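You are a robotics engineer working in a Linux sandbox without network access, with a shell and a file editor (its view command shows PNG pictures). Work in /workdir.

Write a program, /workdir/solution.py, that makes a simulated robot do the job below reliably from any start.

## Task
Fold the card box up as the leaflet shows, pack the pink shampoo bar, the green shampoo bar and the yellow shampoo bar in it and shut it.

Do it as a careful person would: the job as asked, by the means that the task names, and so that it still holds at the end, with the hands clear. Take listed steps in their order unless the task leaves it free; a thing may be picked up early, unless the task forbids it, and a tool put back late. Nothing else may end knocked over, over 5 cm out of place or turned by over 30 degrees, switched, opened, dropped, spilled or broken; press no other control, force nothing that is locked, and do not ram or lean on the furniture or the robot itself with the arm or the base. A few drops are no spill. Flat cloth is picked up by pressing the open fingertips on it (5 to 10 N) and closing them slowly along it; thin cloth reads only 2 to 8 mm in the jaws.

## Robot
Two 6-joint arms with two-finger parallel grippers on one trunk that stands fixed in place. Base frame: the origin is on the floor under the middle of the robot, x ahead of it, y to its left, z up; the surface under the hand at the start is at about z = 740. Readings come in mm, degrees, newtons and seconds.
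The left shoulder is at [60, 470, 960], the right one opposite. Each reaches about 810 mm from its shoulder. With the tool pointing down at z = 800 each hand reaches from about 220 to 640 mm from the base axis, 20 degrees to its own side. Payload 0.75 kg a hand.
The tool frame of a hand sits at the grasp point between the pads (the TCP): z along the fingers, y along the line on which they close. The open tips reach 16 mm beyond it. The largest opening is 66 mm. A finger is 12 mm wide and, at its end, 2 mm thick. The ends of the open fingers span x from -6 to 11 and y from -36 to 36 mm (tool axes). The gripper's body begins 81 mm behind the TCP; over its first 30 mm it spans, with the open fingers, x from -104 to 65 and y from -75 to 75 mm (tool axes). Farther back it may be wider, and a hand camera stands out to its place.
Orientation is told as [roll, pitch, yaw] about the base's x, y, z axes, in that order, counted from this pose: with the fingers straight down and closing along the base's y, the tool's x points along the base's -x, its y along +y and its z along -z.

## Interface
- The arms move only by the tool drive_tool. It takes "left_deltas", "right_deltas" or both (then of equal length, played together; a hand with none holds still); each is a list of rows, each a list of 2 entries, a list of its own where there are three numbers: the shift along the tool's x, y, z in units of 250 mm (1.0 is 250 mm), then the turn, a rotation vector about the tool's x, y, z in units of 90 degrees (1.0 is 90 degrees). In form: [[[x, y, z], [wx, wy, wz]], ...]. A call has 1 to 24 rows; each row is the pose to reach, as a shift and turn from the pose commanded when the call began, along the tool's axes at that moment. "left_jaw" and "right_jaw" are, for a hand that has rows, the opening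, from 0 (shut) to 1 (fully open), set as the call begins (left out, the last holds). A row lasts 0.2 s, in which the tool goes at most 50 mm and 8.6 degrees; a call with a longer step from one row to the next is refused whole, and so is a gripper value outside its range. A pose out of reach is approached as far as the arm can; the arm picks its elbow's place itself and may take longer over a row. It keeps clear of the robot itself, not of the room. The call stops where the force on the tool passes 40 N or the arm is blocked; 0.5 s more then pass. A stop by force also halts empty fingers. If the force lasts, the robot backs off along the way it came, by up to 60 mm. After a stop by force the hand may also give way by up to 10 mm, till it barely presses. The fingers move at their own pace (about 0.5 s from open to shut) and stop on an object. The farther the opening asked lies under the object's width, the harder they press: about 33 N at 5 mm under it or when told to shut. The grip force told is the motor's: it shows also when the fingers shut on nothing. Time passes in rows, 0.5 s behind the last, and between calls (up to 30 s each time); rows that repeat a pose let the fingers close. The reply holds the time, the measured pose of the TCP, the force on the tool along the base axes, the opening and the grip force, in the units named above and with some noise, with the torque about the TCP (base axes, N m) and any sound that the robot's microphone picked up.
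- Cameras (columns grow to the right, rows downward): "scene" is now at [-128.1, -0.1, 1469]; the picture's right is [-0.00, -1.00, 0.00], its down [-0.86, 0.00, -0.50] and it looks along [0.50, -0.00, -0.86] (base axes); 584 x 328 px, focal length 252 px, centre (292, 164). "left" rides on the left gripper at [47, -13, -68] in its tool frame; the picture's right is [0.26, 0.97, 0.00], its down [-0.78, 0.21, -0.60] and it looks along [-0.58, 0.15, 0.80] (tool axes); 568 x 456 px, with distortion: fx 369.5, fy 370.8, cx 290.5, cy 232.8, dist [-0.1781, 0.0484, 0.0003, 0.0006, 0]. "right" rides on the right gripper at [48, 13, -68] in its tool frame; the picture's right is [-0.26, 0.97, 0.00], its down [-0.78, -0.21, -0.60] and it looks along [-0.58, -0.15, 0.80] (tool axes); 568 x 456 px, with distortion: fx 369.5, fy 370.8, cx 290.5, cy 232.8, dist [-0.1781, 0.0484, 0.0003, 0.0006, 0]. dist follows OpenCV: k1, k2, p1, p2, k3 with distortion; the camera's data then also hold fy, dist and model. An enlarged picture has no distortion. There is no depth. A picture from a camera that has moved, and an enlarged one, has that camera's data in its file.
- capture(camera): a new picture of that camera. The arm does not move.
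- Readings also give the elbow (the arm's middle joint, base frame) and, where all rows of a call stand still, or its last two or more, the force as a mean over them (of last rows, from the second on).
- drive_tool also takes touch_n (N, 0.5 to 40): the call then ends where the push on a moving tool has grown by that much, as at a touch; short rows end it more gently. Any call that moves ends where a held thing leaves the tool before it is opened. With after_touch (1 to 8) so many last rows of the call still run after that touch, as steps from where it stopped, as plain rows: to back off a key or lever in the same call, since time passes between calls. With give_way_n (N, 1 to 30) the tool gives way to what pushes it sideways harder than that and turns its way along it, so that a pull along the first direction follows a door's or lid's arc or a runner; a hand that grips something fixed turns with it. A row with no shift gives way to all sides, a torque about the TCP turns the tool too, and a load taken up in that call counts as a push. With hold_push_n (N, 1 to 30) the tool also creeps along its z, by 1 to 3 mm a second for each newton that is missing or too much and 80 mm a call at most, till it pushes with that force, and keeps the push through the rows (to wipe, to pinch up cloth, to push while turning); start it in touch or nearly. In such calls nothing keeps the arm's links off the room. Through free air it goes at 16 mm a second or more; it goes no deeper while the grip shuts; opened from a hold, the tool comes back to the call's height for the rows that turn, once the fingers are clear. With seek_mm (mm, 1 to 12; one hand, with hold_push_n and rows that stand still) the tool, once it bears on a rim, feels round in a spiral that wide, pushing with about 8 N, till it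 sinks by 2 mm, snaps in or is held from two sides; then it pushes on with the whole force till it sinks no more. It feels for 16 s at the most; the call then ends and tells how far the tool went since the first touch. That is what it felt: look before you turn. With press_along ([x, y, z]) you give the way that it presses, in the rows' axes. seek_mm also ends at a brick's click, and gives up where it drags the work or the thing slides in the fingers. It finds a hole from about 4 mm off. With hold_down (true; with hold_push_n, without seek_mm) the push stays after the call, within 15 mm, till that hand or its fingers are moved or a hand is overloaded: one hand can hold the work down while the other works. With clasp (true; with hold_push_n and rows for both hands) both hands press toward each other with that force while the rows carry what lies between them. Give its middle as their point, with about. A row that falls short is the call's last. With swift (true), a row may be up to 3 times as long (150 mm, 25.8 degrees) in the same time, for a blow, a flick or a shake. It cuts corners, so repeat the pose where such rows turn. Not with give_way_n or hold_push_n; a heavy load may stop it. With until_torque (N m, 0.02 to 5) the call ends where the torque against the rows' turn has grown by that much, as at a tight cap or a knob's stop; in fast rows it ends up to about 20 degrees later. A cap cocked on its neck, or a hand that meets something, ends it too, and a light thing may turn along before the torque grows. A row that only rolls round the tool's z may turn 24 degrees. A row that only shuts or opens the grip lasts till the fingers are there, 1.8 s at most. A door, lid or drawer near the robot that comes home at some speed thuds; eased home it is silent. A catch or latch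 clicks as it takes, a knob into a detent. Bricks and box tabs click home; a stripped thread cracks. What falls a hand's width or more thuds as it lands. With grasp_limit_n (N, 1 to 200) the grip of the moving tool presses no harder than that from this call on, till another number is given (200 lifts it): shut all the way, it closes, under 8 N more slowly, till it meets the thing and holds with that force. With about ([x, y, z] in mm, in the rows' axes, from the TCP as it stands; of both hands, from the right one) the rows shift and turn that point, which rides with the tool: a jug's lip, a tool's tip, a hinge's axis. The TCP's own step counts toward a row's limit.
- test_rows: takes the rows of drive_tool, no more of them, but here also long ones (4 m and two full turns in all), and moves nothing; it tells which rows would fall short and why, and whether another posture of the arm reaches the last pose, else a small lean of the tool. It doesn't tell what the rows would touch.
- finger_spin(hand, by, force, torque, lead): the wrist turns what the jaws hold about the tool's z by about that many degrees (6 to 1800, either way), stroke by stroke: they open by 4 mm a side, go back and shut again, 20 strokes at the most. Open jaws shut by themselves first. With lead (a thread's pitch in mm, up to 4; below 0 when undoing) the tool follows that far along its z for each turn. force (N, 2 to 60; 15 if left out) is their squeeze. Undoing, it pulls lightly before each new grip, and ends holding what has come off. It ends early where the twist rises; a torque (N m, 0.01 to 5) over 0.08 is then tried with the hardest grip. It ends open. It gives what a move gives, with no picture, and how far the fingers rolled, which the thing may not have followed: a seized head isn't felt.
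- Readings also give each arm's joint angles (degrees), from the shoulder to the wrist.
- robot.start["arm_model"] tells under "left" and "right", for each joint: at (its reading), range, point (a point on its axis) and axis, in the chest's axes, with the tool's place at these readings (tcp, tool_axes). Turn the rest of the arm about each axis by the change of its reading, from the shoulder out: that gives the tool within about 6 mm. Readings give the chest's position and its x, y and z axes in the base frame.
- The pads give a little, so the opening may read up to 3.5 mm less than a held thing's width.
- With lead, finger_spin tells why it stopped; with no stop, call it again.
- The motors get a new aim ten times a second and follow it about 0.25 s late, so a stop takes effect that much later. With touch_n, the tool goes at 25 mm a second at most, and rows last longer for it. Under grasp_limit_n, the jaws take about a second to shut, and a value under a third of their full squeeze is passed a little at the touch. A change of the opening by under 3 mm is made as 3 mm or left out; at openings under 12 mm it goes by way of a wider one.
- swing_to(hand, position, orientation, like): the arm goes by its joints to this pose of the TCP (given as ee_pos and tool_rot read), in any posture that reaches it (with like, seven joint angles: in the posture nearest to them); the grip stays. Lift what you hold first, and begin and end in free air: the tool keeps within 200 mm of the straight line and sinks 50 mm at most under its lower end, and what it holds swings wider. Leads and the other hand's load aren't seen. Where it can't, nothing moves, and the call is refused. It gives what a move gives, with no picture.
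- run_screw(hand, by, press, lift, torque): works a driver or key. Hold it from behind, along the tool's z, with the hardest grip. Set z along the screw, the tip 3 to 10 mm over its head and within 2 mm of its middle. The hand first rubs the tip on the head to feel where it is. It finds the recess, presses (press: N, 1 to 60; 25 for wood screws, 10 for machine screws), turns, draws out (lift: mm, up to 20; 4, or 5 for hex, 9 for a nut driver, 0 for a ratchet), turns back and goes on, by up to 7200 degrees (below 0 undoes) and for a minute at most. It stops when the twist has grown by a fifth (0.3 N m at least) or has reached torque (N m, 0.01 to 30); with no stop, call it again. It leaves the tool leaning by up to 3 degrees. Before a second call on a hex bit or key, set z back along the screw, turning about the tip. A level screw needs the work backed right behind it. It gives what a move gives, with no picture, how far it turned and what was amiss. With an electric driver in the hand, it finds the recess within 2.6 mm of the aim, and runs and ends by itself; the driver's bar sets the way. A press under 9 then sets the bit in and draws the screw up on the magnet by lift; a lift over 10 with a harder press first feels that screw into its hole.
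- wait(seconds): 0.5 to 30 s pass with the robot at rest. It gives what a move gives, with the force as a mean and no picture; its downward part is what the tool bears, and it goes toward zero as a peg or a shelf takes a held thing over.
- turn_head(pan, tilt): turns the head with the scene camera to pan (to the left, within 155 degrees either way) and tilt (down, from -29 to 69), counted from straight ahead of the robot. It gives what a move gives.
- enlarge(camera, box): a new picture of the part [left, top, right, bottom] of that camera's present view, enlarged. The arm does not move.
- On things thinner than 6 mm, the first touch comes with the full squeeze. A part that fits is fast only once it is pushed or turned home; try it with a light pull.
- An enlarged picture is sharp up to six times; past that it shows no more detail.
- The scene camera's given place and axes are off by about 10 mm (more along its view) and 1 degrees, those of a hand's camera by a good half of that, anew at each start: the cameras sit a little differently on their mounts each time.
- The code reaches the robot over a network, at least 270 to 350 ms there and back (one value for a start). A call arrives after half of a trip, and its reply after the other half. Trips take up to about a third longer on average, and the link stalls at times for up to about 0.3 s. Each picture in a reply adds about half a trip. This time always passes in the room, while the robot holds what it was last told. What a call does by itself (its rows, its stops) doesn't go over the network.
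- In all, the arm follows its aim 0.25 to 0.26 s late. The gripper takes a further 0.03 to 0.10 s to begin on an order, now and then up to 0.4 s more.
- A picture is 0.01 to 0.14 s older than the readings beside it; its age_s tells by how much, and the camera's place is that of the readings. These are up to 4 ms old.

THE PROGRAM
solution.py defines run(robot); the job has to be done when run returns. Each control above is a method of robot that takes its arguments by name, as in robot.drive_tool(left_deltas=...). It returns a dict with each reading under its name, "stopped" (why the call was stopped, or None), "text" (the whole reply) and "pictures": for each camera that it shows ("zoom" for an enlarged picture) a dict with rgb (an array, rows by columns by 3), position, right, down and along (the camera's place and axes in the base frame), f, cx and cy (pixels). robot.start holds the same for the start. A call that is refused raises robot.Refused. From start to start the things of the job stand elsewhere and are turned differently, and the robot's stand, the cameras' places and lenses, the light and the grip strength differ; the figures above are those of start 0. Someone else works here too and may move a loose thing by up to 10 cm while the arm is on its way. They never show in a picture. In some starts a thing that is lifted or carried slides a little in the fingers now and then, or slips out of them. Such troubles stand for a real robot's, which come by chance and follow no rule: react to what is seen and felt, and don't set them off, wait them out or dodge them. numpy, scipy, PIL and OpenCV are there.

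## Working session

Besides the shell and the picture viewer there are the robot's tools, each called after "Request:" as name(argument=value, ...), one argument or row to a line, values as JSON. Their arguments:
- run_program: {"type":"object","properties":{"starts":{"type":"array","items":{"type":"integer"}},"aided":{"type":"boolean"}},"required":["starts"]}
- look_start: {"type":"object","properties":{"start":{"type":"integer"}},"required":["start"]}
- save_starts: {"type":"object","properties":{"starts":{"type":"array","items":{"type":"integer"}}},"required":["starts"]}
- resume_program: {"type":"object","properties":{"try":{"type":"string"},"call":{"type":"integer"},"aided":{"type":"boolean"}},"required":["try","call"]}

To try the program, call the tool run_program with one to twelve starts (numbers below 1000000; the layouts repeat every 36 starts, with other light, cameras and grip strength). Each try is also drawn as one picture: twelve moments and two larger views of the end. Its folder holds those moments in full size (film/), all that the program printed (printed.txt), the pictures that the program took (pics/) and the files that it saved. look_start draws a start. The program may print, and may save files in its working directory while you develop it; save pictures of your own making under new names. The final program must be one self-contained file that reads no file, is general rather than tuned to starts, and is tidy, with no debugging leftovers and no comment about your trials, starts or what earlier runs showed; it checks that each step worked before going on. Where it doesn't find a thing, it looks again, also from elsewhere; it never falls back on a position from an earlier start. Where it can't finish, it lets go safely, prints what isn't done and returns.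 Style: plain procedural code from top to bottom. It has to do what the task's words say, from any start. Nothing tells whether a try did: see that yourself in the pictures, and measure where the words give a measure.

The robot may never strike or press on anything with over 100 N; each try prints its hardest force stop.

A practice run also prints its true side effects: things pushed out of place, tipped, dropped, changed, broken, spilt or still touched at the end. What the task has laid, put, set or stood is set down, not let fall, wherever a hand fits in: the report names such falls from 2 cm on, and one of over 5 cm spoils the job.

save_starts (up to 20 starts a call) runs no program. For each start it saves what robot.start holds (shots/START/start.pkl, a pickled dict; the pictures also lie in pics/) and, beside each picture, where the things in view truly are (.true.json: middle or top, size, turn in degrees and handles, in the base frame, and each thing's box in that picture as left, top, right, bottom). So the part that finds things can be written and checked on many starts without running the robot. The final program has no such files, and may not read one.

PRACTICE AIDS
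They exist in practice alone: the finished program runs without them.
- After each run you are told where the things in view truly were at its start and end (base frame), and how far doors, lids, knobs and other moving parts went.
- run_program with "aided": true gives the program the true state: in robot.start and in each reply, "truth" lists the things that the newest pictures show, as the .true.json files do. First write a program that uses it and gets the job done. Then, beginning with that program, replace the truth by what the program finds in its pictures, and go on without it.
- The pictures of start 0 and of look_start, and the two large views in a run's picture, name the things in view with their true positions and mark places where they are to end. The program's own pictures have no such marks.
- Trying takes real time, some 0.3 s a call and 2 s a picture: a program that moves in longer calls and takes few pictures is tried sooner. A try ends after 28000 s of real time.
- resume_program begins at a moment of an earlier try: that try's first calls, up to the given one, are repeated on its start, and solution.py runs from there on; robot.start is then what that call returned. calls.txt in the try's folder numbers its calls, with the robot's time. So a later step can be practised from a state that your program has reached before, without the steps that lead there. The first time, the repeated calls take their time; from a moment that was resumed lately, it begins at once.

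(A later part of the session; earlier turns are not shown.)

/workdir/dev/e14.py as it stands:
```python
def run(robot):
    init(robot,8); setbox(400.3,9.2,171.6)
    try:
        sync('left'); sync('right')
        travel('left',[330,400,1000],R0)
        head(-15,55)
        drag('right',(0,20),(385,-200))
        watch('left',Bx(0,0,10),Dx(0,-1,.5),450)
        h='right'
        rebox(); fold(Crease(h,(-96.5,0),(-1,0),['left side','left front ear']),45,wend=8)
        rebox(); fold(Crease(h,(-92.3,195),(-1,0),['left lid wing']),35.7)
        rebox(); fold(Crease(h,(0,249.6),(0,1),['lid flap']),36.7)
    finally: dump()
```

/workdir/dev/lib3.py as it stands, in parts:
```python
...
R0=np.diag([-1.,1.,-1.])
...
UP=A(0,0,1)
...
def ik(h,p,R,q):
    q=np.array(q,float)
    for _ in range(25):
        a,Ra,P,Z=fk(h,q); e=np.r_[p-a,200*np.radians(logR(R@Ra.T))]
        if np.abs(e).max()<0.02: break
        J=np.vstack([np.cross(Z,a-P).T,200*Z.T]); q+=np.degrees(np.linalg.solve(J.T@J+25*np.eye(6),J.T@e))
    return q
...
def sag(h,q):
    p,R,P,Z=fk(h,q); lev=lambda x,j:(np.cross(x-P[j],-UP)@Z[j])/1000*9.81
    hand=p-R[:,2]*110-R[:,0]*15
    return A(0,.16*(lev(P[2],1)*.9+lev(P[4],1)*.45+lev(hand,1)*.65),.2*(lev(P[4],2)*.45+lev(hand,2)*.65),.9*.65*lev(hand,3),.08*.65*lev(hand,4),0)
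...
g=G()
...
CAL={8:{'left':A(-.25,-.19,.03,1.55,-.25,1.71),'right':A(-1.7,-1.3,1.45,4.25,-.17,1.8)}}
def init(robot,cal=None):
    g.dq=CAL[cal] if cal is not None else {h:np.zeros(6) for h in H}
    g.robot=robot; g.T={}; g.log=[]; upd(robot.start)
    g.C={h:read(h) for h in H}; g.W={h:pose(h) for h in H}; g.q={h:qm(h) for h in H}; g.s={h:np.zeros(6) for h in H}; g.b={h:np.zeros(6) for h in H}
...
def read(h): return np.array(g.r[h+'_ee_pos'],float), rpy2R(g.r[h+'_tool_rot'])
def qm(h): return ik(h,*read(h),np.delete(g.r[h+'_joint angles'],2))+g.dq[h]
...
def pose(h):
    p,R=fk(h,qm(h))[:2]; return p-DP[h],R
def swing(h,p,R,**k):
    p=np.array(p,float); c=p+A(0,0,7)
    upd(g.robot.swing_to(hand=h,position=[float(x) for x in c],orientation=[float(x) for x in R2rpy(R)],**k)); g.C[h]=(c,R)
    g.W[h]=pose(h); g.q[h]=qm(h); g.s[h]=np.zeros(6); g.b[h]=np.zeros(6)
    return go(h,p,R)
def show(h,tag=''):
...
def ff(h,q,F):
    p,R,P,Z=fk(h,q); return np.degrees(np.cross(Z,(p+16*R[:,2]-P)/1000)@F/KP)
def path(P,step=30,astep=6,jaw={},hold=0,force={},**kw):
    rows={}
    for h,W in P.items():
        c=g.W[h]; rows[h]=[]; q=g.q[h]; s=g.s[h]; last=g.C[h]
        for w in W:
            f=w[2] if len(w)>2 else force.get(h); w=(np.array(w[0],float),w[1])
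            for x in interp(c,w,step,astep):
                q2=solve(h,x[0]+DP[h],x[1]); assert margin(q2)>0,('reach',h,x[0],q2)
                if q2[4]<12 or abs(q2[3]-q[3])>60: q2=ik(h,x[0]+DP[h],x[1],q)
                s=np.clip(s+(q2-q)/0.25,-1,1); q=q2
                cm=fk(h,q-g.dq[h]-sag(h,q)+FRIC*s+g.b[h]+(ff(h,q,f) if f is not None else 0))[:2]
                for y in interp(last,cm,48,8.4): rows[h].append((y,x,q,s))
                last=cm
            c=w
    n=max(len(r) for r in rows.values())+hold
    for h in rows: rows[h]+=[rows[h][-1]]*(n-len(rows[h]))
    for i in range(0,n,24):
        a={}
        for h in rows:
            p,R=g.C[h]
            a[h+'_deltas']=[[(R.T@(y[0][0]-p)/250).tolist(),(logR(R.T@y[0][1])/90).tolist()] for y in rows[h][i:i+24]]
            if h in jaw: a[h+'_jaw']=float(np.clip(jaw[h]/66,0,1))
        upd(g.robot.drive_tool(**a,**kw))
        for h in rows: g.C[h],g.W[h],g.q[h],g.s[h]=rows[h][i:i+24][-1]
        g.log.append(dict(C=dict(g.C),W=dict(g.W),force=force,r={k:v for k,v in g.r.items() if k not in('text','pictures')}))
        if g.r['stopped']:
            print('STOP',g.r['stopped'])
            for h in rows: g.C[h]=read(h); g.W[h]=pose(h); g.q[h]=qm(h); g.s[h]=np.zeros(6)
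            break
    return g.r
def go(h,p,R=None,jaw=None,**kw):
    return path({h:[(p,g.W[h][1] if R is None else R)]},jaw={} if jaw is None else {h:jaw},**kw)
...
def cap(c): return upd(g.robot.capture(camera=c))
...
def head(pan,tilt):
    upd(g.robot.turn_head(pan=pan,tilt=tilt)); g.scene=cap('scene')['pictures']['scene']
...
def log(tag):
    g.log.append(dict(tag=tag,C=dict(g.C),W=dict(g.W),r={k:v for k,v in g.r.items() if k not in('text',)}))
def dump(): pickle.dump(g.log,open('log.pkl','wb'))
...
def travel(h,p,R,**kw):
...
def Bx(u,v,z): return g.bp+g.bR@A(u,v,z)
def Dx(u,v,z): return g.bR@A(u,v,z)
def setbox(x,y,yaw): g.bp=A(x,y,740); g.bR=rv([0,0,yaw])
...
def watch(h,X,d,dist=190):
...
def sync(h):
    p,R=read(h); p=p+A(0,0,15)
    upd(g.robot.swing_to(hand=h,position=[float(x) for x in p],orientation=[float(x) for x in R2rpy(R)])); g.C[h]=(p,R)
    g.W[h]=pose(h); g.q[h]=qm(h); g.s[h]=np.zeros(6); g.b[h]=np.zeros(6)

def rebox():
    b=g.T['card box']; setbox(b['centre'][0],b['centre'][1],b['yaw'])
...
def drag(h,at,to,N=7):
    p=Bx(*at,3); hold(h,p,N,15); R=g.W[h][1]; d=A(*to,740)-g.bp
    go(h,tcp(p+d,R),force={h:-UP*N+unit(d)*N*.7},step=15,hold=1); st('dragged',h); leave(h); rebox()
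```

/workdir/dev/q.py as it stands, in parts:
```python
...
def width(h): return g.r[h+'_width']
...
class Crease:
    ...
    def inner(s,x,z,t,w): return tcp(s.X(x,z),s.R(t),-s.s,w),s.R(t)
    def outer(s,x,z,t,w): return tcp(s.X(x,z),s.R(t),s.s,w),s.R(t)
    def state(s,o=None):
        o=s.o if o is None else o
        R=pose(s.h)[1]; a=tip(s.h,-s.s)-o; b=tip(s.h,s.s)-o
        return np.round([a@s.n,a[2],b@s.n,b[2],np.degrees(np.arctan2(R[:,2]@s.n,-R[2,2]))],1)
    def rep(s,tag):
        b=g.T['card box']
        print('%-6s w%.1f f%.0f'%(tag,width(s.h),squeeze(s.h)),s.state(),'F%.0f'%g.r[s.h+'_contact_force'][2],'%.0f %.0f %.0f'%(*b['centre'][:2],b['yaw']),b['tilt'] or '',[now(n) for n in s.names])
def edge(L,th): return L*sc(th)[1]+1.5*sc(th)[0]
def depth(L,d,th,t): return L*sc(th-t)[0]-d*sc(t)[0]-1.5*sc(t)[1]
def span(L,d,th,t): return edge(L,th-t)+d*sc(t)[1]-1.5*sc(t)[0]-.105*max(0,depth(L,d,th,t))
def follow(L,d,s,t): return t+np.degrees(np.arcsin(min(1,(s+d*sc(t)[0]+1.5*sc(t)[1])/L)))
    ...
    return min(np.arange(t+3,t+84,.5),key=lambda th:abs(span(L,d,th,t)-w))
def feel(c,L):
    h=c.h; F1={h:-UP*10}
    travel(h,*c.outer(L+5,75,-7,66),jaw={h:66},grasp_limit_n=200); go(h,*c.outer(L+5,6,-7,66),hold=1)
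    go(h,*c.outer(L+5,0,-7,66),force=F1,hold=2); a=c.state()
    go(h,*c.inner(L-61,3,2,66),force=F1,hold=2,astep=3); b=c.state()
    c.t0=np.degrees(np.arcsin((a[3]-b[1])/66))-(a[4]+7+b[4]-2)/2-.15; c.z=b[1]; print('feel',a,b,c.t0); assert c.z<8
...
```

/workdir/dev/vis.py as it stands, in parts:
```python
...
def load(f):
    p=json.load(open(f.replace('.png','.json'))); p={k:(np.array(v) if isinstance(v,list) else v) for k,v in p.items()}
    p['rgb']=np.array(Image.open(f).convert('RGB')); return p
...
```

Request:
run_program(
  starts=[8],
  aided=true,
)

```text
start 8: the program ran to its end; ended at 107 s after 57 calls; force stops 0; side effects: none; picture: runs/038_start8/film.png
truly, at the start (base frame, mm): card box middle [400.0, 9.0, 741.0], turned 172.0 degrees; shampoo bar middle [300.0, 353.0, 759.0], turned -102.0 degrees; card box inside top [400.0, 7.0, 743.0], turned 172.0 degrees; shampoo bar middle [386.0, 325.0, 759.0], turned -116.0 degrees; shampoo bar middle [471.0, 297.0, 759.0], turned -105.0 degrees; card box right side middle [282.0, 26.0, 741.0], turned to 0.0 degrees (shut 90.0, open 0.0); card box right back ear middle [269.0, -66.0, 741.0], turned to 0.0 degrees (shut 90.0, open 0.0); card box right front ear middle [297.0, 122.0, 741.0], turned to -0.0 degrees (shut 90.0, open 0.0); drying board middle [386.0, 325.0, 744.0], turned -108.0 degrees; card box back wall middle [387.0, -84.0, 741.0], turned to -0.0 degrees (shut 90.0, open 0.0); card box front wall middle [414.0, 102.0, 741.0], turned to -0.0 degrees (shut 90.0, open 0.0); card box right lid wing middle [265.0, -159.0, 741.0], turned to 0.0 degrees (shut 90.0, open 0.0); card box wall top middle [418.0, 128.0, 741.0], turned to -0.0 degrees (shut 90.0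, open 0.0); card box inner wall middle [422.0, 153.0, 741.0], turned to 0.0 degrees (shut 90.0, open 0.0); card box lid middle [374.0, -172.0, 741.0], turned to 0.0 degrees (shut 90.0, open 0.0); card box left side middle [518.0, -8.0, 741.0], turned to 0.0 degrees (shut 90.0, open 0.0)
truly, at the end (base frame, mm): card box middle [407.0, -183.0, 742.0], turned 168.0 degrees; shampoo bar middle [300.0, 353.0, 759.0], turned -102.0 degrees; card box inside top [406.0, -185.0, 743.0], turned 168.0 degrees; shampoo bar middle [386.0, 325.0, 759.0], turned -116.0 degrees; shampoo bar middle [471.0, 297.0, 759.0], turned -105.0 degrees; card box lid flap middle [353.0, -445.0, 742.0], turned to 0.2 degrees (shut 90.0, open 0.0); card box lid middle [370.0, -362.0, 741.0], turned to 0.0 degrees (shut 90.0, open 0.0); card box right lid wing middle [262.0, -343.0, 742.0], turned to 0.2 degrees (shut 90.0, open 0.0); card box left lid wing middle [476.0, -387.0, 742.0], turned to 0.1 degrees (shut 90.0, open 0.0); card box back wall middle [388.0, -275.0, 742.0], turned to -0.0 degrees (shut 90.0, open 0.0); card box right back ear middle [271.0, -251.0, 742.0], turned to 0.3 degrees (shut 90.0, open 0.0); card box left back ear middle [504.0, -299.0, 742.0], turned to 0.3 degrees (shut 90.0, open 0.0); card box inner wall middle [436.0, -40.0, 742.0], turned to -0.0 degrees (shut 90.0, open 0.0); drying board middle [386.0, 325.0, 744.0], turned -108.0 degrees; card box wall top middle [431.0, -65.0, 742.0], turned to 0.0 degrees (shut 90.0, open 0.0); card box front wall middle [426.0, -91.0, 742.0], turned to 0.1 degrees (shut 90.0, open 0.0)
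truly, parts that move: card box right side turns from 90 (shut) to 0 (open) degrees: 0 at the start, 0 to 0.4 on the way, 0.4 at the end; card box right back ear turns from 90 (shut) to 0 (open) degrees: 0 at the start, 0 to 0.3 on the way, 0.3 at the end; card box right front ear turns from 90 (shut) to 0 (open) degrees: -0 at the start, -0 to 0.2 on the way, 0.2 at the end; card box back wall turns from 90 (shut) to 0 (open) degrees: -0 at the start, -0 to 0.2 on the way, -0 at the end; card box front wall turns from 90 (shut) to 0 (open) degrees: -0 at the start, -0 to 0.2 on the way, 0.1 at the end; card box right lid wing turns from 90 (shut) to 0 (open) degrees: 0 at the start, 0 to 0.2 on the way, 0.2 at the end; card box wall top turns from 90 (shut) to 0 (open) degrees: -0 at the start, -0 to -0 on the way, 0 at the end; card box inner wall turns from 90 (shut) to 0 (open) degrees: 0 at the start, 0 to 0 on the way, -0 at the end
, -0.22]
t-3    w65.4 f0 [-1.9  3.9 63.5  3.3 -0.5] F17 410 -178 168  []
      T [0.12, 0.43, -0.23]
t-4    w65.4 f0 [-1.9  3.9 63.5  2.3 -1.3] F17 410 -178 168  []
      T [0.13, 0.43, -0.23]
t-5    w65.8 f0 [-2.5  4.3 63.2  1.6 -2.3] F17 410 -178 169  []
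      T [-0.13, -0.33, -0.13]
t-4    w65.7 f0 [-2.7  3.9 63.   2.3 -1.3] F14 410 -178 168  []
      T [0.15, 0.63, -0.11]
t-3    w65.8 f0 [-2.7  3.9 63.1  3.9 -0. ] F18 410 -178 168  []
      T [0.08, 0.82, -0.08]
t-2    w65.8 f0 [-2.7  4.  63.1  4.9  0.9] F18 410 -178 168  []
      T [0.1, 0.81, -0.06]
t-1    w65.8 f0 [-2.8  3.9 62.9  6.   1.9] F17 410 -178 168  []
      T [0.06, 0.79, -0.09]
t0     w65.8 f0 [-2.8  4.  62.9  7.2  2.9] F18 410 -178 168  []
      T [0.08, 0.78, -0.07]
up     w66.0 f0 [-14.8  35.5  51.2  35.8   0.2] F-4 403 -182 168  []
hover  w66.0 f0 [-19.1   7.9  46.8  11.5   3.1] F3 403 -182 168  []
hp12   w66.0 f0 [-18.5   2.4  47.4   6.    3.1] F9 403 -182 168  []

hp16   w65.8 f0 [-18.4   2.3  47.3   5.8   3. ] F16 403 -182 168  []
t15    w65.2 f0 [-18.6   2.9  44.3  20.1  15.3] F16 404 -182 168  []
t28    w64.6 f0 [-18.5   3.6  38.4  34.1  28.3] F20 404 -182 168  []
t42    w63.8 f0 [-18.7   4.3  28.4  47.4  42.5] F23 404 -182 168  []
t20    w65.0 f0 [-18.5   2.9  42.6  25.2  20. ] F17 404 -182 168  []
t3     w65.7 f0 [-18.6   2.2  47.    5.6   2.9] F18 404 -182 168  []
t1     w65.8 f0 [-18.8   2.6  47.    3.6   0.9] F17 406 -183 168  []
      T [0.42, 0.3, 0.2]
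t-1    w65.8 f0 [-18.5   2.2  47.3   1.   -1.1] F18 406 -183 168  []
      T [0.59, 0.32, 0.24]
t-2    w65.8 f0 [-18.5   2.5  47.2   0.1  -2.1] F20 407 -183 168  []
      T [-0.63, 0.62, -0.09]
t-3    w65.8 f0 [-18.4   3.6  47.3   0.1  -3. ] F16 407 -183 168  []
      T [-0.59, 0.24, -0.12]
t-4    w65.8 f0 [-18.4   4.6  47.2   0.   -4. ] F19 407 -183 168  []
      T [-0.65, 0.4, -0.14]
t-5    w65.7 f0 [-18.2   5.7  47.3  -0.   -5. ] F19 407 -183 168  []
      T [-0.61, 0.37, -0.23]
t-4    w65.4 f0 [-18.    4.9  47.2   0.   -4.3] F20 407 -183 168  []
      T [-0.52, 0.47, -0.11]
t-3    w65.7 f0 [-18.3   3.7  47.3   0.   -3.2] F19 407 -183 168  []
      T [-0.49, 0.33, -0.23]
t-2    w65.7 f0 [-18.1   2.7  47.6  -0.   -2.4] F19 407 -183 168  []
      T [-0.47, 0.3, -0.24]
t-1    w66.0 f0 [-18.3   2.3  47.7   0.9  -1.2] F18 407 -183 168  []
      T [0.75, 0.0, 0.19]
t0     w65.8 f0 [-18.    2.5  47.8   2.2  -0.3] F18 407 -183 168  []
      T [0.73, 0.03, 0.31]
up     w66.0 f0 [-16.9  56.3  49.1  56.5   0.2] F-4 407 -183 168  []
```

```bash
cd /workdir; head -50 runs/038_start8/printed.txt | cut -c1-700
```

```text
dragged w0.0 f26 [-14.1 231.3   3.1] [-14.1 231.3   3.1] F [3. 7. 4.] [392.0, -185.0, 741.0] 169.0 0 []
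hover  w66.0 f0 [-19.1   7.4  46.8  11.1   3.2] F3 392 -186 169  []
hp12   w66.0 f0 [-18.8   3.8  47.1   7.6   3.3] F15 392 -186 169  []
t: 32.8
left_ee_pos: [449.6, 136.4, 907.2]
left_tool_rot: [-84.0, 24.8, -39.7]
left_contact_force: [-4.6, 2.6, 1.4]
left_mean force: [-4.78, 1.78, 1.86]
left_wrist_torque: [0.02, -0.04, 0.1]
left_width: 66.0
left_finger_force: 0.0
left_joint angles: [19.6, 59.2, 0.0, 57.8, 74.3, 107.3, -5.6]
left_elbow: [330.8, 372.9, 1062.0]
right_ee_pos: [502.2, -202.0, 760.2]
right_tool_rot: [-5.6, 3.1, 84.5]
right_contact_force: [-9.1, -4.5, 15.3]
right_mean force: [-6.23, -3.64, 13.22]
right_wrist_torque: [0.09, 0.5, 0.13]
right_width: 66.0
right_finger_force: 0.2
right_joint angles: [33.5, 46.4, 0.0, 77.0, -7.4, 54.4, -47.0]
right_elbow: [275.0, -327.1, 1124.0]
right joints allow a turn about the tool's z of: [220.0, -120.0]
chest position: [-0.3, -0.1, 960.1]
chest axes: [[1.0, 0.0, 0.0004], [0.0, 1.0, 0.0], [-0.0004, 0.0, 1.0]]
head pan, tilt: [-15.1, 55.0]
hp16   w66.0 f0 [-18.7   3.8  47.2   7.6   3.3] F18 392 -186 169  []
t15    w66.0 f0 [-9.7  4.  53.5 22.8 16.6] F19 402 -181 168  []
t28    w65.2 f0 [-6.6  4.2 49.7 37.2 30.3] F18 407 -179 168  []
t42    w64.3 f0 [-3.4  3.7 42.4 48.7 44.5] F25 411 -177 168  []
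t20    w64.8 f0 [-2.8  4.3 56.9 29.3 22.7] F17 411 -177 168  []
t3     w65.2 f0 [-1.8  3.9 63.  10.7  6. ] F16 411 -177 168  []
t1     w65.2 f0 [-1.8  3.9 63.3  8.   3.7] F16 411 -177 168  []
      T [0.13, 0.39, -0.13]
t-1    w65.2 f0 [-1.8  4.  63.4  5.7  1.6] F16 411 -177 168  []
      T [0.15, 0.35, -0.15]
t-2    w65.4 f0 [-1.9  4.  63.5  4.6  0.6] F18 411 -177 168  []
      T [0.14, 0.39, -0.22]
t-3    w65.4 f0 [-1.9  3.9 63.5  3.3 -0.5] F17 410 -178 168  []
      T [0.12, 0.43, -0.23]
t-4    w65.4 f0 [-1.9  3.9 63.5  2.3 -1.3] F17 410 -178 168  []
      T [0.13, 0.43, -0.23]
t-5    w65.8 f0 [-2.5  4.3 63.2  1.6 -2.3] F17 410 -178 169  []
      T [-0.13, -0.33, -0.13]
t-4    w65.7 f0 [-2.7  3.9 63.   2.3 -1.3] F14 410 -178 168  []
      T [0.15, 0.63, -0.11]
t-3    w65.8 f0 [-2.7  3.9 63.1  3.9 -0. ] F18 410 -178 168  []
      T [0.08, 0.82, -0.08]
t-2    w65.8 f0 [-2.7  4.  63.1  4.9  0.9] F18 410 -178 168  []
      T [0.1, 0.81, -0.06]
```

```bash
cd /workdir
python3 - <<'E'
import pickle,numpy as np
np.set_printoptions(precision=0,suppress=True,linewidth=200)
exec(open('dev/lib3.py').read())
np.set_printoptions(precision=1,suppress=True,linewidth=200)
L=pickle.load(open('runs/037_start8/log.pkl','rb'))
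g.dq=CAL[8]
for i,a in enumerate(L[8:62]):
    r=a['r']; g.r=r; h='right'
    f=a['force'].get(h)
    qc=ik(h,*a['C'][h],np.delete(r[h+'_joint angles'],2)); q=qm(h)-g.dq[h]
    p,R=pose(h)
    print(i+8,r['t'],'ff',None if f is None else f.round(0),'F',np.round(r[h+'_contact_force']),'e',(p-a['W'][h][0]).round(0),'dq',(qc-q+sag(h,q)).round(1),'w',r[h+'_width'])
E
```

```text
8 25.6 ff None F [ 0.  0. -5.] e [ 2. -0.  4.] dq [ 0.1 -0.3 -0.2 -0.7 -0.5  0.9] w 0.0
9 28.6 ff None F [-10.  -6.   1.] e [-1.  2.  1.] dq [-0.4  0.9 -0.5 -0.1  0.2  0.3] w 66.0
10 30.3 ff None F [1. 2. 2.] e [ 0.  1. -0.] dq [-0.3  0.7  0.7  0.1 -0.2 -0.3] w 66.0
11 31.7 ff [ -0.  -0. -10.] F [-7. -4. 20.] e [-0.  0.  1.] dq [-0.3  2.5  0.9 -0.  -0.2 -0.2] w 65.2
12 33.8 ff [ -0.  -0. -10.] F [7. 5. 8.] e [-1.  0.  0.] dq [ 0.3  0.8  1.1 -0.7 -0.3  0.6] w 66.0
13 35.3 ff [ -0.   0. -15.] F [-9. -5. 20.] e [-0.  0.  0.] dq [-0.2  2.9  0.6  0.1 -0.2 -0.3] w 65.8
14 37.7 ff [ -1.   0. -16.] F [ 8.  3. 15.] e [ 1. -0. -0.] dq [ 0.5  2.   1.8 -0.   0.1  0.3] w 60.1
15 41.7 ff [ -3.   1. -17.] F [ 7.  2. 13.] e [-1. -0.  0.] dq [1.1 2.  1.5 0.9 0.5 0.3] w 53.5
16 43.4 ff [ -0.  -0. -12.] F [-9. -5. 19.] e [-2.  0. -0.] dq [-0.3  2.6  0.1  0.3  0.2  0.1] w 65.7
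17 45.1 ff None F [-9. -5.  2.] e [1. 2. 1.] dq [-0.2  0.7 -0.1 -0.1 -0.   0.1] w 65.5
18 46.3 ff [ -0.   0. -15.] F [-10.  -5.  21.] e [-0.  1.  0.] dq [-0.3  2.5  1.4  0.2 -1.  -0.4] w 64.6
19 48.8 ff [ -1.   0. -16.] F [ 5.  2. 14.] e [1. 1. 0.] dq [ 0.6  1.8  1.6 -0.3  0.1  0.3] w 52.6
20 52.6 ff [ -3.   1. -17.] F [ 9.  2. 19.] e [ 2.  0. -1.] dq [ 1.1  3.   2.1  1.3 -0.4  0.4] w 41.2
21 53.9 ff [ -0.  -0. -12.] F [-1. -2.  8.] e [ 2. -1.  0.] dq [-0.   1.   0.2  1.4  0.  -0.5] w 52.4
22 55.8 ff [ -0.  -0. -12.] F [-4. -3. 15.] e [1. 0. 0.] dq [-0.2  2.4  0.6  0.4  0.1 -0.1] w 65.7
23 57.5 ff None F [-10.  -6.   2.] e [-1.  2.  1.] dq [-0.4  0.8 -0.4  0.1 -0.2 -0.3] w 66.0
24 58.8 ff [ -0.   0. -15.] F [1. 0. 1.] e [-3.  1.  0.] dq [-0.4  3.4 -0.4  0.1  0.4 -0.6] w 66.0
25 61.2 ff [ -1.   0. -16.] F [ 3.  1. 14.] e [-4.  2.  0.] dq [-0.1  2.3  1.3  0.3 -0.4 -0.2] w 47.2
26 65.6 ff [ -3.   1. -17.] F [ 4.  0. 12.] e [ 0. -1. -2.] dq [ 0.9  2.8  1.8  2.  -1.  -0.4] w 36.4
27 67.1 ff [ -0.  -0. -12.] F [-2. -3.  2.] e [ 1. -2.  1.] dq [-0.1  1.   0.1  1.5 -0.7 -0.8] w 45.8
28 68.5 ff [ -0.  -0. -12.] F [-8. -6. 11.] e [-1. -0.  0.] dq [-0.5  2.6 -0.1  2.2  0.2 -1.2] w 55.5
29 70.2 ff [ -0.  -0. -12.] F [-7. -5.  8.] e [-1.  0.  0.] dq [-0.4  2.6  0.2  0.8  0.1 -0.3] w 65.8
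30 71.9 ff None F [-10.  -5.   2.] e [ 6.  5. 11.] dq [-0.4  1.6  0.3  0.3  0.1 -0. ] w 66.0
31 73.1 ff [ -0.   0. -15.] F [-10.  -5.  12.] e [0. 2. 0.] dq [-0.4  2.6  1.1  0.2 -0.5 -0.1] w 65.8
32 75.5 ff [ -1.   0. -16.] F [2. 2. 9.] e [-5.  3.  0.] dq [-0.1  2.2  1.   0.1 -0.1 -0. ] w 42.1
33 79.4 ff [ -3.   1. -17.] F [-0.  1. 18.] e [-4.  3. -2.] dq [ 0.3  2.9  1.6  1.5 -1.  -0.1] w 34.0
34 80.5 ff [ -0.  -0. -12.] F [-3. -2.  3.] e [-1.  2.  1.] dq [-0.6  1.  -0.1  2.4 -0.6 -1.5] w 45.1
35 81.9 ff [ -0.  -0. -12.] F [-7. -4.  9.] e [-2.  2.  0.] dq [-0.7  2.5 -0.1  2.   0.4 -1. ] w 54.8
36 83.5 ff [ -0.  -0. -12.] F [-8. -5.  8.] e [-2.  2.  0.] dq [-0.7  2.7 -0.2  0.8  0.6 -0.7] w 65.7
37 85.2 ff None F [-7. -3.  2.] e [ 5.  4. 13.] dq [-0.5  2.1 -0.3  0.9  0.4 -0.6] w 65.7
38 86.5 ff [ -0.   0. -15.] F [-7. -4. 11.] e [-1.  0.  0.] dq [-0.4  3.   0.1  0.4  0.2 -0.1] w 65.8
39 88.9 ff [ -1.   0. -16.] F [-2. -1. 11.] e [-6.  2. -0.] dq [-0.2  2.2  0.9  0.3 -0.3 -0.1] w 44.1
40 92.8 ff [ -3.   1. -17.] F [ 0.  1. 16.] e [-3.  1. -2.] dq [ 0.5  3.   1.2  1.9 -0.6 -0.4] w 35.5
41 93.8 ff [ -0.  -0. -12.] F [-1. -1.  0.] e [1. 1. 1.] dq [-0.4  0.9  0.   2.4 -0.7 -1.4] w 46.0
42 95.3 ff [ -0.  -0. -12.] F [-6. -6.  4.] e [ 0. -2.  1.] dq [-0.3  2.  -0.2  1.9  0.3 -0.9] w 56.1
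43 97.1 ff [ -0.  -0. -12.] F [-8. -5.  8.] e [-1. -1.  0.] dq [-0.3  2.6 -0.   0.7  0.2 -0.1] w 66.0
44 98.7 ff None F [-9. -5.  2.] e [ 5.  4. 12.] dq [-0.4  2.  -0.1  0.6  0.3 -0.2] w 66.0
45 99.9 ff [ -0.   0. -15.] F [-8. -4. 12.] e [-1.  1.  0.] dq [-0.4  2.9  0.2  0.3  0.2 -0.3] w 66.0
46 102.5 ff [ -1.   0. -16.] F [-1. -1.  9.] e [-8.  3. -0.] dq [-0.3  2.3  0.7  0.2 -0.2 -0.2] w 41.9
47 106.4 ff [ -3.   1. -17.] F [ 0.  1. 16.] e [-4.  1. -2.] dq [ 0.3  2.8  1.3  1.9 -1.1 -0.6] w 32.9
48 108.0 ff [ -0.  -0. -12.] F [-2. -1. -0.] e [-0.  0.  1.] dq [-0.2  1.1 -0.1  1.4 -0.4 -0.9] w 43.8
49 109.4 ff [ -0.  -0. -12.] F [-6. -5.  2.] e [-1. -1.  2.] dq [-0.4  1.8 -0.3  1.6  0.1 -1. ] w 54.8
50 111.0 ff [ -0.  -0. -12.] F [-10.  -6.   9.] e [-3.  1.  0.] dq [-0.7  2.5 -0.1  1.   0.1 -0.5] w 66.0
51 112.7 ff None F [-0.  0. -5.] e [ 3.  2. 10.] dq [-0.4  0.6 -0.7  0.6  0.9 -0.4] w 65.8
52 115.5 ff None F [ 7.  2. -3.] e [4. 2. 8.] dq [-0.2  0.6  0.4 -0.1  0.6  0.4] w 65.8
53 117.2 ff None F [ 1. -0.  4.] e [6. 2. 7.] dq [-0.2  1.8  0.8 -0.2 -0.  -0.1] w 65.8
54 118.6 ff [ -0.  -0. -10.] F [-3. -1.  8.] e [1. 1. 1.] dq [-0.1  1.9  0.9 -0.3 -0.1  0.2] w 65.7
55 120.5 ff [ -0.  -0. -10.] F [ 6. -0. -3.] e [1. 1. 0.] dq [ 0.2  0.4  0.9 -0.5  0.2  0.5] w 65.8
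56 121.9 ff [ -0.   0. -15.] F [-9. -2. 11.] e [-0.  2.  0.] dq [-0.5  2.3  0.   0.2  0.2 -0.1] w 65.2
57 124.9 ff [ -1.   0. -16.] F [6. 1. 6.] e [0. 2. 0.] dq [ 0.1  1.7  1.3 -0.5  0.2  0.5] w 51.8
58 128.8 ff [ -3.   0. -17.] F [5. 2. 2.] e [-4.  1. -2.] dq [ 0.5  1.2  1.1  1.3  0.4 -0.8] w 41.9
59 130.0 ff [ -0.  -0. -12.] F [-6. -2.  4.] e [1. 1. 1.] dq [-0.4  1.5 -0.2  3.4  0.3 -2.5] w 53.9
60 131.5 ff [ -0.  -0. -12.] F [-6. -0.  8.] e [0. 2. 0.] dq [-0.6  2.   0.   0.5  0.5 -0.3] w 65.8
61 133.1 ff None F [-7. -1.  2.] e [7. 4. 7.] dq [-0.4  1.5  0.1 -0.2  0.2  0.4] w 65.8
```

```bash
cd /workdir
python3 - <<'E'
s=open('/workdir/dev/lib3.py').read()
s=s.replace("def path(P,step=30,astep=6,jaw={},hold=0,force={},**kw):","class Stop(Exception): pass\ndef path(P,step=30,astep=6,jaw={},hold=0,force={},still=False,**kw):")
s=s.replace("s=np.clip(s+(q2-q)/0.25,-1,1); q=q2","s=s*.5 if still else np.clip(s+(q2-q)/0.25,-1,1); q=q2")
s=s.replace("""g.s[h]=np.zeros(6)
            break""","""g.s[h]=np.zeros(6)
            raise Stop""")
open('/workdir/dev/lib3.py','w').write(s)
s=open('/workdir/dev/q.py').read()
s=s[:s.index('def feel(')]
s+='''def press(h,P,N,n=None,**kw):
    p,R=P
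    path({h:[(p+UP*1.5,R)]+[(p,R,-UP*f) for f in np.linspace(0,N,6)[1:]]},hold=1,still=True,**kw)
def feel(c,L,d,N):
    h=c.h; F={h:-UP*N}
    travel(h,*c.inner(-d,70,2,66),jaw={h:66},grasp_limit_n=200); go(h,*c.inner(-d,9,2,66))
    press(h,c.inner(-d,3,2,66),N); b=c.state(); c.rep('inner'); c.z=b[1]
    go(h,*c.outer(66-d,c.z-2.5,-4.5,66),force=F,hold=1,astep=2.5); a=c.state(); c.rep('outer')
    c.t0=np.degrees(np.arcsin((a[3]-b[1])/66))+.35; t=c.t0
    for k in range(3):
        go(h,*c.inner(-d,c.z,t,66),force=F,hold=1,astep=1.5); e=c.state(); c.rep('both')
        if e[3]-a[3]>-.1 and e[3]-a[3]<.9 and e[1]-b[1]<.3: break
        t+=c.t0-np.degrees(np.arcsin((e[3]-e[1])/66))
    c.t0=t
def fold(c,L,wend=4,N=19,top=42,dmax=31,lat=3,th=0,rounds=None,lim=9):
    h=c.h; d=min(dmax,61-L); feel(c,L,d,N); z=c.z; t0=c.t0
    def F(N,lat=0): return {h:-UP*N-c.n*lat}
    for k in range(rounds or 6):
        if k:
            d=min(dmax,62-edge(L,th)); t0=1; w=min(66,span(L,d,th,t0)+4)
            path({h:[c.inner(-dl+5,z+5,t,66),c.inner(-dl+7,z+6,t0,66)]},astep=7)
            go(h,*c.inner(-d,z+5,t0,w),jaw=w,hold=1)
            press(h,c.inner(-d,z,t0,w),N); c.rep('land')
        go(h,*c.inner(-d,z,t0,span(L,d,th,t0)),jaw=0,hold=6,force=F(N,lat*.5),grasp_limit_n=lim,still=True); c.rep('close%d'%k)
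        w0=width(h); a=c.state(); d=w0-span(L,0,th,t0); c.o=c.o+c.n*(a[0]+d)
        s=max(1,depth(L,d,th,t0)); t=top if th>5 else 27
        def wid(t): return span(L,d,min(t+62,follow(L,d,s,t)),t)-t*.05
        ex=follow(L,d,s,t); w1=wid(t)
        path({h:[c.inner(-d,z,x,wid(x)) for x in np.linspace(t0,t,15)[1:]]},jaw={h:w1-7},force=F(N,lat),hold=1); c.rep('top')
        w=width(h)
        print('   d %.1f th %.0f exp %.0f w1 %.1f'%(d,th,ex,w1))
        done=False
        if k>=2 and ex-t>55 and not rounds:
            while w>wend+1:
                w=max(wend,w-6); go(h,*c.inner(-d,z,t,w+1),jaw=max(0,w-2),force=F(N-2,lat+2),grasp_limit_n=22,hold=1,still=True); c.rep('w%d'%w)
                if width(h)>w+4: break
            done=width(h)<22
        th=13 if th<5 else .6*(ex-5)-8
        t=release(c,d,t); dl=d
        if done: break
    path({h:[c.inner(-d,30,t,66),c.inner(-d+8,70,0,66)]}); c.rep('free')
def release(c,d,t):
    h=c.h; w0=width(h); n=int(np.ceil((65.5-w0)/13))
    for i in range(1,n+1):
        w=w0+(66-w0)*i/n; go(h,*c.inner(-d,c.z,t,w),jaw=w,force={h:-UP*14},still=True)
    c.rep('open'); c.o=c.o+c.n*(c.state()[0]+d)
    return t
'''
open('/workdir/dev/q.py','w').write(s)
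E
cat dev/lib3.py dev/q.py dev/e14.py > solution.py
```

```text
(no output)
```

Request:
run_program(
  starts=[8],
  aided=true,
)

```text
start 8: the program crashed; ended at 179 s after 88 calls; force stops 1, the hardest at 45 N; side effects: bar box lid is still touched; picture: runs/039_start8/film.png
truly, at the start (base frame, mm): card box middle [400.0, 9.0, 741.0], turned 172.0 degrees; shampoo bar middle [300.0, 353.0, 759.0], turned -102.0 degrees; card box inside top [400.0, 7.0, 743.0], turned 172.0 degrees; shampoo bar middle [386.0, 325.0, 759.0], turned -116.0 degrees; shampoo bar middle [471.0, 297.0, 759.0], turned -105.0 degrees; card box right side middle [282.0, 26.0, 741.0], turned to 0.0 degrees (shut 90.0, open 0.0); card box right back ear middle [269.0, -66.0, 741.0], turned to 0.0 degrees (shut 90.0, open 0.0); card box right front ear middle [297.0, 122.0, 741.0], turned to -0.0 degrees (shut 90.0, open 0.0); drying board middle [386.0, 325.0, 744.0], turned -108.0 degrees; card box back wall middle [387.0, -84.0, 741.0], turned to -0.0 degrees (shut 90.0, open 0.0); card box front wall middle [414.0, 102.0, 741.0], turned to -0.0 degrees (shut 90.0, open 0.0); card box right lid wing middle [265.0, -159.0, 741.0], turned to 0.0 degrees (shut 90.0, open 0.0); card box wall top middle [418.0, 128.0, 741.0], turned to -0.0 degrees (shut 90.0, open 0.0); card box inner wall middle [422.0, 153.0, 741.0], turned to 0.0 degrees (shut 90.0, open 0.0); card box lid middle [374.0, -172.0, 741.0], turned to 0.0 degrees (shut 90.0, open 0.0); card box left side middle [518.0, -8.0, 741.0], turned to 0.0 degrees (shut 90.0, open 0.0)
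truly, at the end (base frame, mm): card box middle [384.0, -182.0, 742.0], turned 168.0 degrees; shampoo bar middle [300.0, 353.0, 759.0], turned -102.0 degrees; card box inside top [383.0, -184.0, 743.0], turned 168.0 degrees; shampoo bar middle [386.0, 325.0, 759.0], turned -116.0 degrees; shampoo bar middle [471.0, 297.0, 759.0], turned -105.0 degrees; card box lid flap middle [329.0, -443.0, 748.0], turned to 20.4 degrees (shut 90.0, open 0.0); card box lid middle [346.0, -362.0, 741.0], turned to 0.0 degrees (shut 90.0, open 0.0); card box left lid wing middle [435.0, -383.0, 758.0], turned to 90.0 degrees (shut 90.0, open 0.0); card box right lid wing middle [239.0, -342.0, 742.0], turned to 0.3 degrees (shut 90.0, open 0.0); card box back wall middle [364.0, -275.0, 742.0], turned to -0.0 degrees (shut 90.0, open 0.0); card box left back ear middle [464.0, -295.0, 763.0], turned to -4.1 degrees (shut 90.0, open 0.0); card box right back ear middle [248.0, -250.0, 742.0], turned to 0.2 degrees (shut 90.0, open 0.0); card box inner wall middle [414.0, -40.0, 742.0], turned to -0.0 degrees (shut 90.0, open 0.0); drying board middle [386.0, 325.0, 744.0], turned -108.0 degrees; card box left side middle [482.0, -203.0, 764.0], turned to 80.5 degrees (shut 90.0, open 0.0); card box wall top middle [408.0, -65.0, 742.0], turned to -0.0 degrees (shut 90.0, open 0.0)
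truly, parts that move: card box right side turns from 90 (shut) to 0 (open) degrees: 0 at the start, 0 to 0.3 on the way, 0.2 at the end; card box right back ear turns from 90 (shut) to 0 (open) degrees: 0 at the start, 0 to 0.3 on the way, 0.2 at the end; card box right front ear turns from 90 (shut) to 0 (open) degrees: -0 at the start, -0 to 0.2 on the way, 0.2 at the end; card box back wall turns from 90 (shut) to 0 (open) degrees: -0 at the start, -0.2 to 0.2 on the way, -0 at the end; card box front wall turns from 90 (shut) to 0 (open) degrees: -0 at the start, -0 to 1.1 on the way, 0.8 at the end; card box right lid wing turns from 90 (shut) to 0 (open) degrees: 0 at the start, 0 to 0.3 on the way, 0.3 at the end; card box wall top turns from 90 (shut) to 0 (open) degrees: -0 at the start, -0 to -0 on the way, -0 at the end; card box inner wall turns from 90 (shut) to 0 (open) degrees: 0 at the start, 0 to 0 on the way, -0 at the end
0.3]
top    w46.0 f0 [-26.9   2.9  14.3  23.3  26.3] F15 388 -183 168  [13.6]
   d 25.7 th 0 exp 50 w1 54.2
open   w65.0 f0 [-29.5   3.1  28.5  32.5  26.9] F18 385 -182 168  [13.6]
land   w65.4 f0 [-26.2   2.9  39.2   4.3   1.3] F21 385 -182 168  [13.6]
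close1 w62.5 f9 [-26.1   2.9  36.4   3.9   0.9] F21 385 -182 168  [13.5]
top    w34.0 f0 [-29.4   3.1  -3.9  25.5  41.4] F28 385 -182 168  [106.9]
   d 27.9 th 13 exp 87 w1 43.4
open   w64.0 f0 [-29.5   3.2  18.2  45.9  41.9] F18 385 -182 168  [52.7]
land   w59.7 f0 [-30.9   2.9  28.8   3.7   0.8] F21 385 -182 169  [52.7]
close2 w42.0 f6 [-30.4   2.6  11.6   2.3  -0.4] F29 385 -182 169  [70.0]
top    w16.3 f0 [-17.8   3.2  -5.5  14.   41.2] F29 385 -182 169  [148.8]
   d 16.0 th 41 exp 110 w1 24.8
w10    w7.5 f14 [-16.3   3.4 -10.7   8.4  41.9] F22 385 -182 169  [164.9]
w4     w7.3 f26 [-15.8   3.7 -10.4   8.6  42. ] F22 385 -182 169  [164.3]
open   w64.2 f0 [-16.5   3.4  31.2  46.4  42.1] F13 385 -182 168  [90.1]
free   w66.0 f0 [-8.7 69.4 57.3 69.4 -0. ] F1 383 -182 168  [90.0]
inner  w66.0 f0 [-23.8   2.3  42.1   4.7   2.1] F20 384 -182 168  [0.3]
outer  w65.8 f0 [-23.5   4.7  42.1  -0.1  -4.2] F14 383 -182 168  [0.3]
both   w65.8 f0 [-23.4   1.9  42.4  -0.   -1.6] F27 383 -182 168  [0.3]
close0 w60.8 f8 [-23.6   2.   37.2   0.1  -1.7] F26 383 -182 168  [0.1]
top    w54.6 f7 [-23.8   3.3  24.7  28.2  27.2] F27 383 -182 168  [49.0]
   d 24.0 th 0 exp 48 w1 54.0
STOP stopped in row 1 (right hand): the force on the tool passed its limit at 45 N (the readings are from after the stop); the commanded pose is now the measured one
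Traceback (most recent call last):
  File "solution.py", line 290, in run
    rebox(); fold(Crease(h,(0,249.6),(0,1),['lid flap']),36.7)
             ~~~~^^^^^^^^^^^^^^^^^^^^^^^^^^^^^^^^^^^^^^^^^^^^^
  File "solution.py", line 270, in fold
    t=release(c,d,t); dl=d
  File "solution.py", line 276, in release
    w=w0+(66-w0)*i/n; go(h,*c.inner(-d,c.z,t,w),jaw=w,force={h:-UP*14},still=True)
                      ~~^^^^^^^^^^^^^^^^^^^^^^^^^^^^^^^^^^^^^^^^^^^^^^^^^^^^^^^^^^
  File "solution.py", line 101, in go
    return path({h:[(p,g.W[h][1] if R is None else R)]},jaw={} if jaw is None else {h:jaw},**kw)
  File "solution.py", line 98, in path
    raise Stop
<run_path>.Stop
```

```bash
cd /workdir; head -40 runs/039_start8/printed.txt | cut -c1-200
```

```text
dragged w0.0 f26 [-14.3 231.5   3.2] [-14.3 231.5   3.2] F [4. 7. 4.] [394.0, -181.0, 741.0] 168.0 0 []
inner  w65.7 f0 [-15.3   3.7  50.4   6.    2.1] F21 393 -183 168  [0.4, 0.1]
outer  w65.5 f0 [-14.4   5.9  51.    1.   -4.3] F23 393 -183 168  [0.4, 0.1]
both   w65.7 f0 [-15.3   3.8  50.3   1.6  -1.9] F15 393 -183 168  [0.4, 0.1]
close0 w58.5 f7 [-15.    3.7  43.5   1.5  -2.2] F19 393 -183 168  [0.4, 0.1]
top    w54.4 f7 [-14.    4.1  34.5  28.9  27. ] F17 393 -183 168  [38.8, 0.1]
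   d 13.4 th 0 exp 38 w1 54.3
open   w65.1 f0 [-16.3   4.2  41.8  33.5  26.8] F14 390 -182 168  [14.9, 0.1]
land   w65.5 f0 [-17.6   3.5  47.9   4.7   1. ] F20 390 -182 168  [14.9, 0.1]
close1 w61.3 f9 [-17.5   3.7  43.8   4.2   0.5] F21 390 -182 168  [14.9, 0.1]
top    w48.4 f7 [-16.4   4.5  19.5  37.1  42.2] F27 390 -182 168  [72.0, 0.1]
   d 17.8 th 13 exp 69 w1 50.1
open   w64.3 f0 [-15.8   4.1  31.8  47.3  42.2] F19 390 -182 168  [34.4, 0.1]
land   w65.7 f0 [-23.    3.6  42.7   4.6   0.9] F21 390 -182 168  [34.4, 0.1]
close2 w56.4 f9 [-22.9   3.5  33.5   3.8   0.3] F24 390 -182 168  [34.5, 0.1]
top    w30.1 f0 [-19.1   4.1   3.3  24.2  41.9] F24 390 -182 168  [109.0, 0.1]
   d 18.7 th 31 exp 91 w1 39.3
open   w63.8 f0 [-19.    4.1  28.4  46.9  42.1] F18 390 -182 168  [58.1, 0.1]
land   w65.1 f0 [-29.2   3.6  35.9   4.6   0.9] F21 391 -182 168  [58.0, 0.1]
close3 w43.6 f4 [-29.    3.1  14.6   2.8  -0.4] F26 391 -182 168  [71.5, 0.1]
top    w20.2 f0 [-11.3   3.9   3.7  17.4  42. ] F25 391 -182 168  [136.2, -5.1]
   d 12.5 th 44 exp 100 w1 28.2
w14    w15.1 f8 [-9.1  5.7  2.  15.9 42.3] F20 391 -182 168  [141.3, -9.2]
w8     w8.2 f10 [-5.3  9.6  0.7 15.2 42.9] F21 390 -182 168  [144.1, -15.6]
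open   w63.8 f0 [-11.5   4.3  35.9  46.9  42. ] F14 389 -182 168  [80.7, -4.1]
free   w65.5 f0 [-3.7 71.  61.8 71.2  0.2] F1 387 -183 168  [80.6, -4.1]
inner  w65.7 f0 [-28.9   2.9  36.8   4.4   1.3] F24 387 -182 168  [0.2]
outer  w64.0 f0 [-26.3   5.8  37.5   0.4  -4.9] F30 387 -183 168  [0.2]
both   w64.6 f0 [-27.2   3.2  37.4   0.5  -2.4] F18 387 -183 168  [0.2]
both   w65.8 f0 [-27.3   2.9  38.5   0.8  -1.9] F18 387 -183 168  [0.2]
close0 w61.5 f9 [-27.7   2.9  33.7   0.9  -1.9] F22 387 -183 168  [0.3]
top    w46.0 f0 [-26.9   2.9  14.3  23.3  26.3] F15 388 -183 168  [13.6]
   d 25.7 th 0 exp 50 w1 54.2
open   w65.0 f0 [-29.5   3.1  28.5  32.5  26.9] F18 385 -182 168  [13.6]
land   w65.4 f0 [-26.2   2.9  39.2   4.3   1.3] F21 385 -182 168  [13.6]
close1 w62.5 f9 [-26.1   2.9  36.4   3.9   0.9] F21 385 -182 168  [13.5]
top    w34.0 f0 [-29.4   3.1  -3.9  25.5  41.4] F28 385 -182 168  [106.9]
   d 27.9 th 13 exp 87 w1 43.4
open   w64.0 f0 [-29.5   3.2  18.2  45.9  41.9] F18 385 -182 168  [52.7]
land   w59.7 f0 [-30.9   2.9  28.8   3.7   0.8] F21 385 -182 169  [52.7]
```

```bash
cd /workdir
python3 - <<'E'
s=open('/workdir/dev/q.py').read()
s=s[:s.index('def release(')]
s+='''def release(c,d,t):
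    h=c.h; w0=min(66,width(h)+4); n=int(np.ceil((65.5-w0)/12))
    go(h,*c.inner(-d,c.z,t,w0),jaw=w0,force={h:-UP*9},still=True)
    for i in range(1,n+1):
        w=w0+(66-w0)*i/n; go(h,*c.inner(-d,c.z,t,w),jaw=w,force={h:-UP*9},still=True)
    c.rep('open'); c.o=c.o+c.n*(c.state()[0]+d)
    return t
'''
s=s.replace("if k>=2 and ex-t>55 and not rounds:","if k>=2 and (ex-t>55 or w<w1-6) and not rounds:")
open('/workdir/dev/q.py','w').write(s)
E
cat > dev/e14.py <<'E'
def run(robot):
    init(robot,8); setbox(400.3,9.2,171.6)
    try:
        sync('left'); sync('right')
        travel('left',[330,400,1000],R0)
        head(-15,55)
        drag('right',(0,20),(385,-200))
        watch('left',Bx(0,0,10),Dx(0,-1,.5),450)
        h='right'
        rebox(); fold(Crease(h,(-96.5,0),(-1,0),['left side','left front ear']),45,wend=7)
        rebox(); fold(Crease(h,(96.5,0),(1,0),['right side','right front ear']),45,wend=7)
        cap('left')
    finally: dump()
E
cat dev/lib3.py dev/q.py dev/e14.py > solution.py
```

```text
(no output)
```

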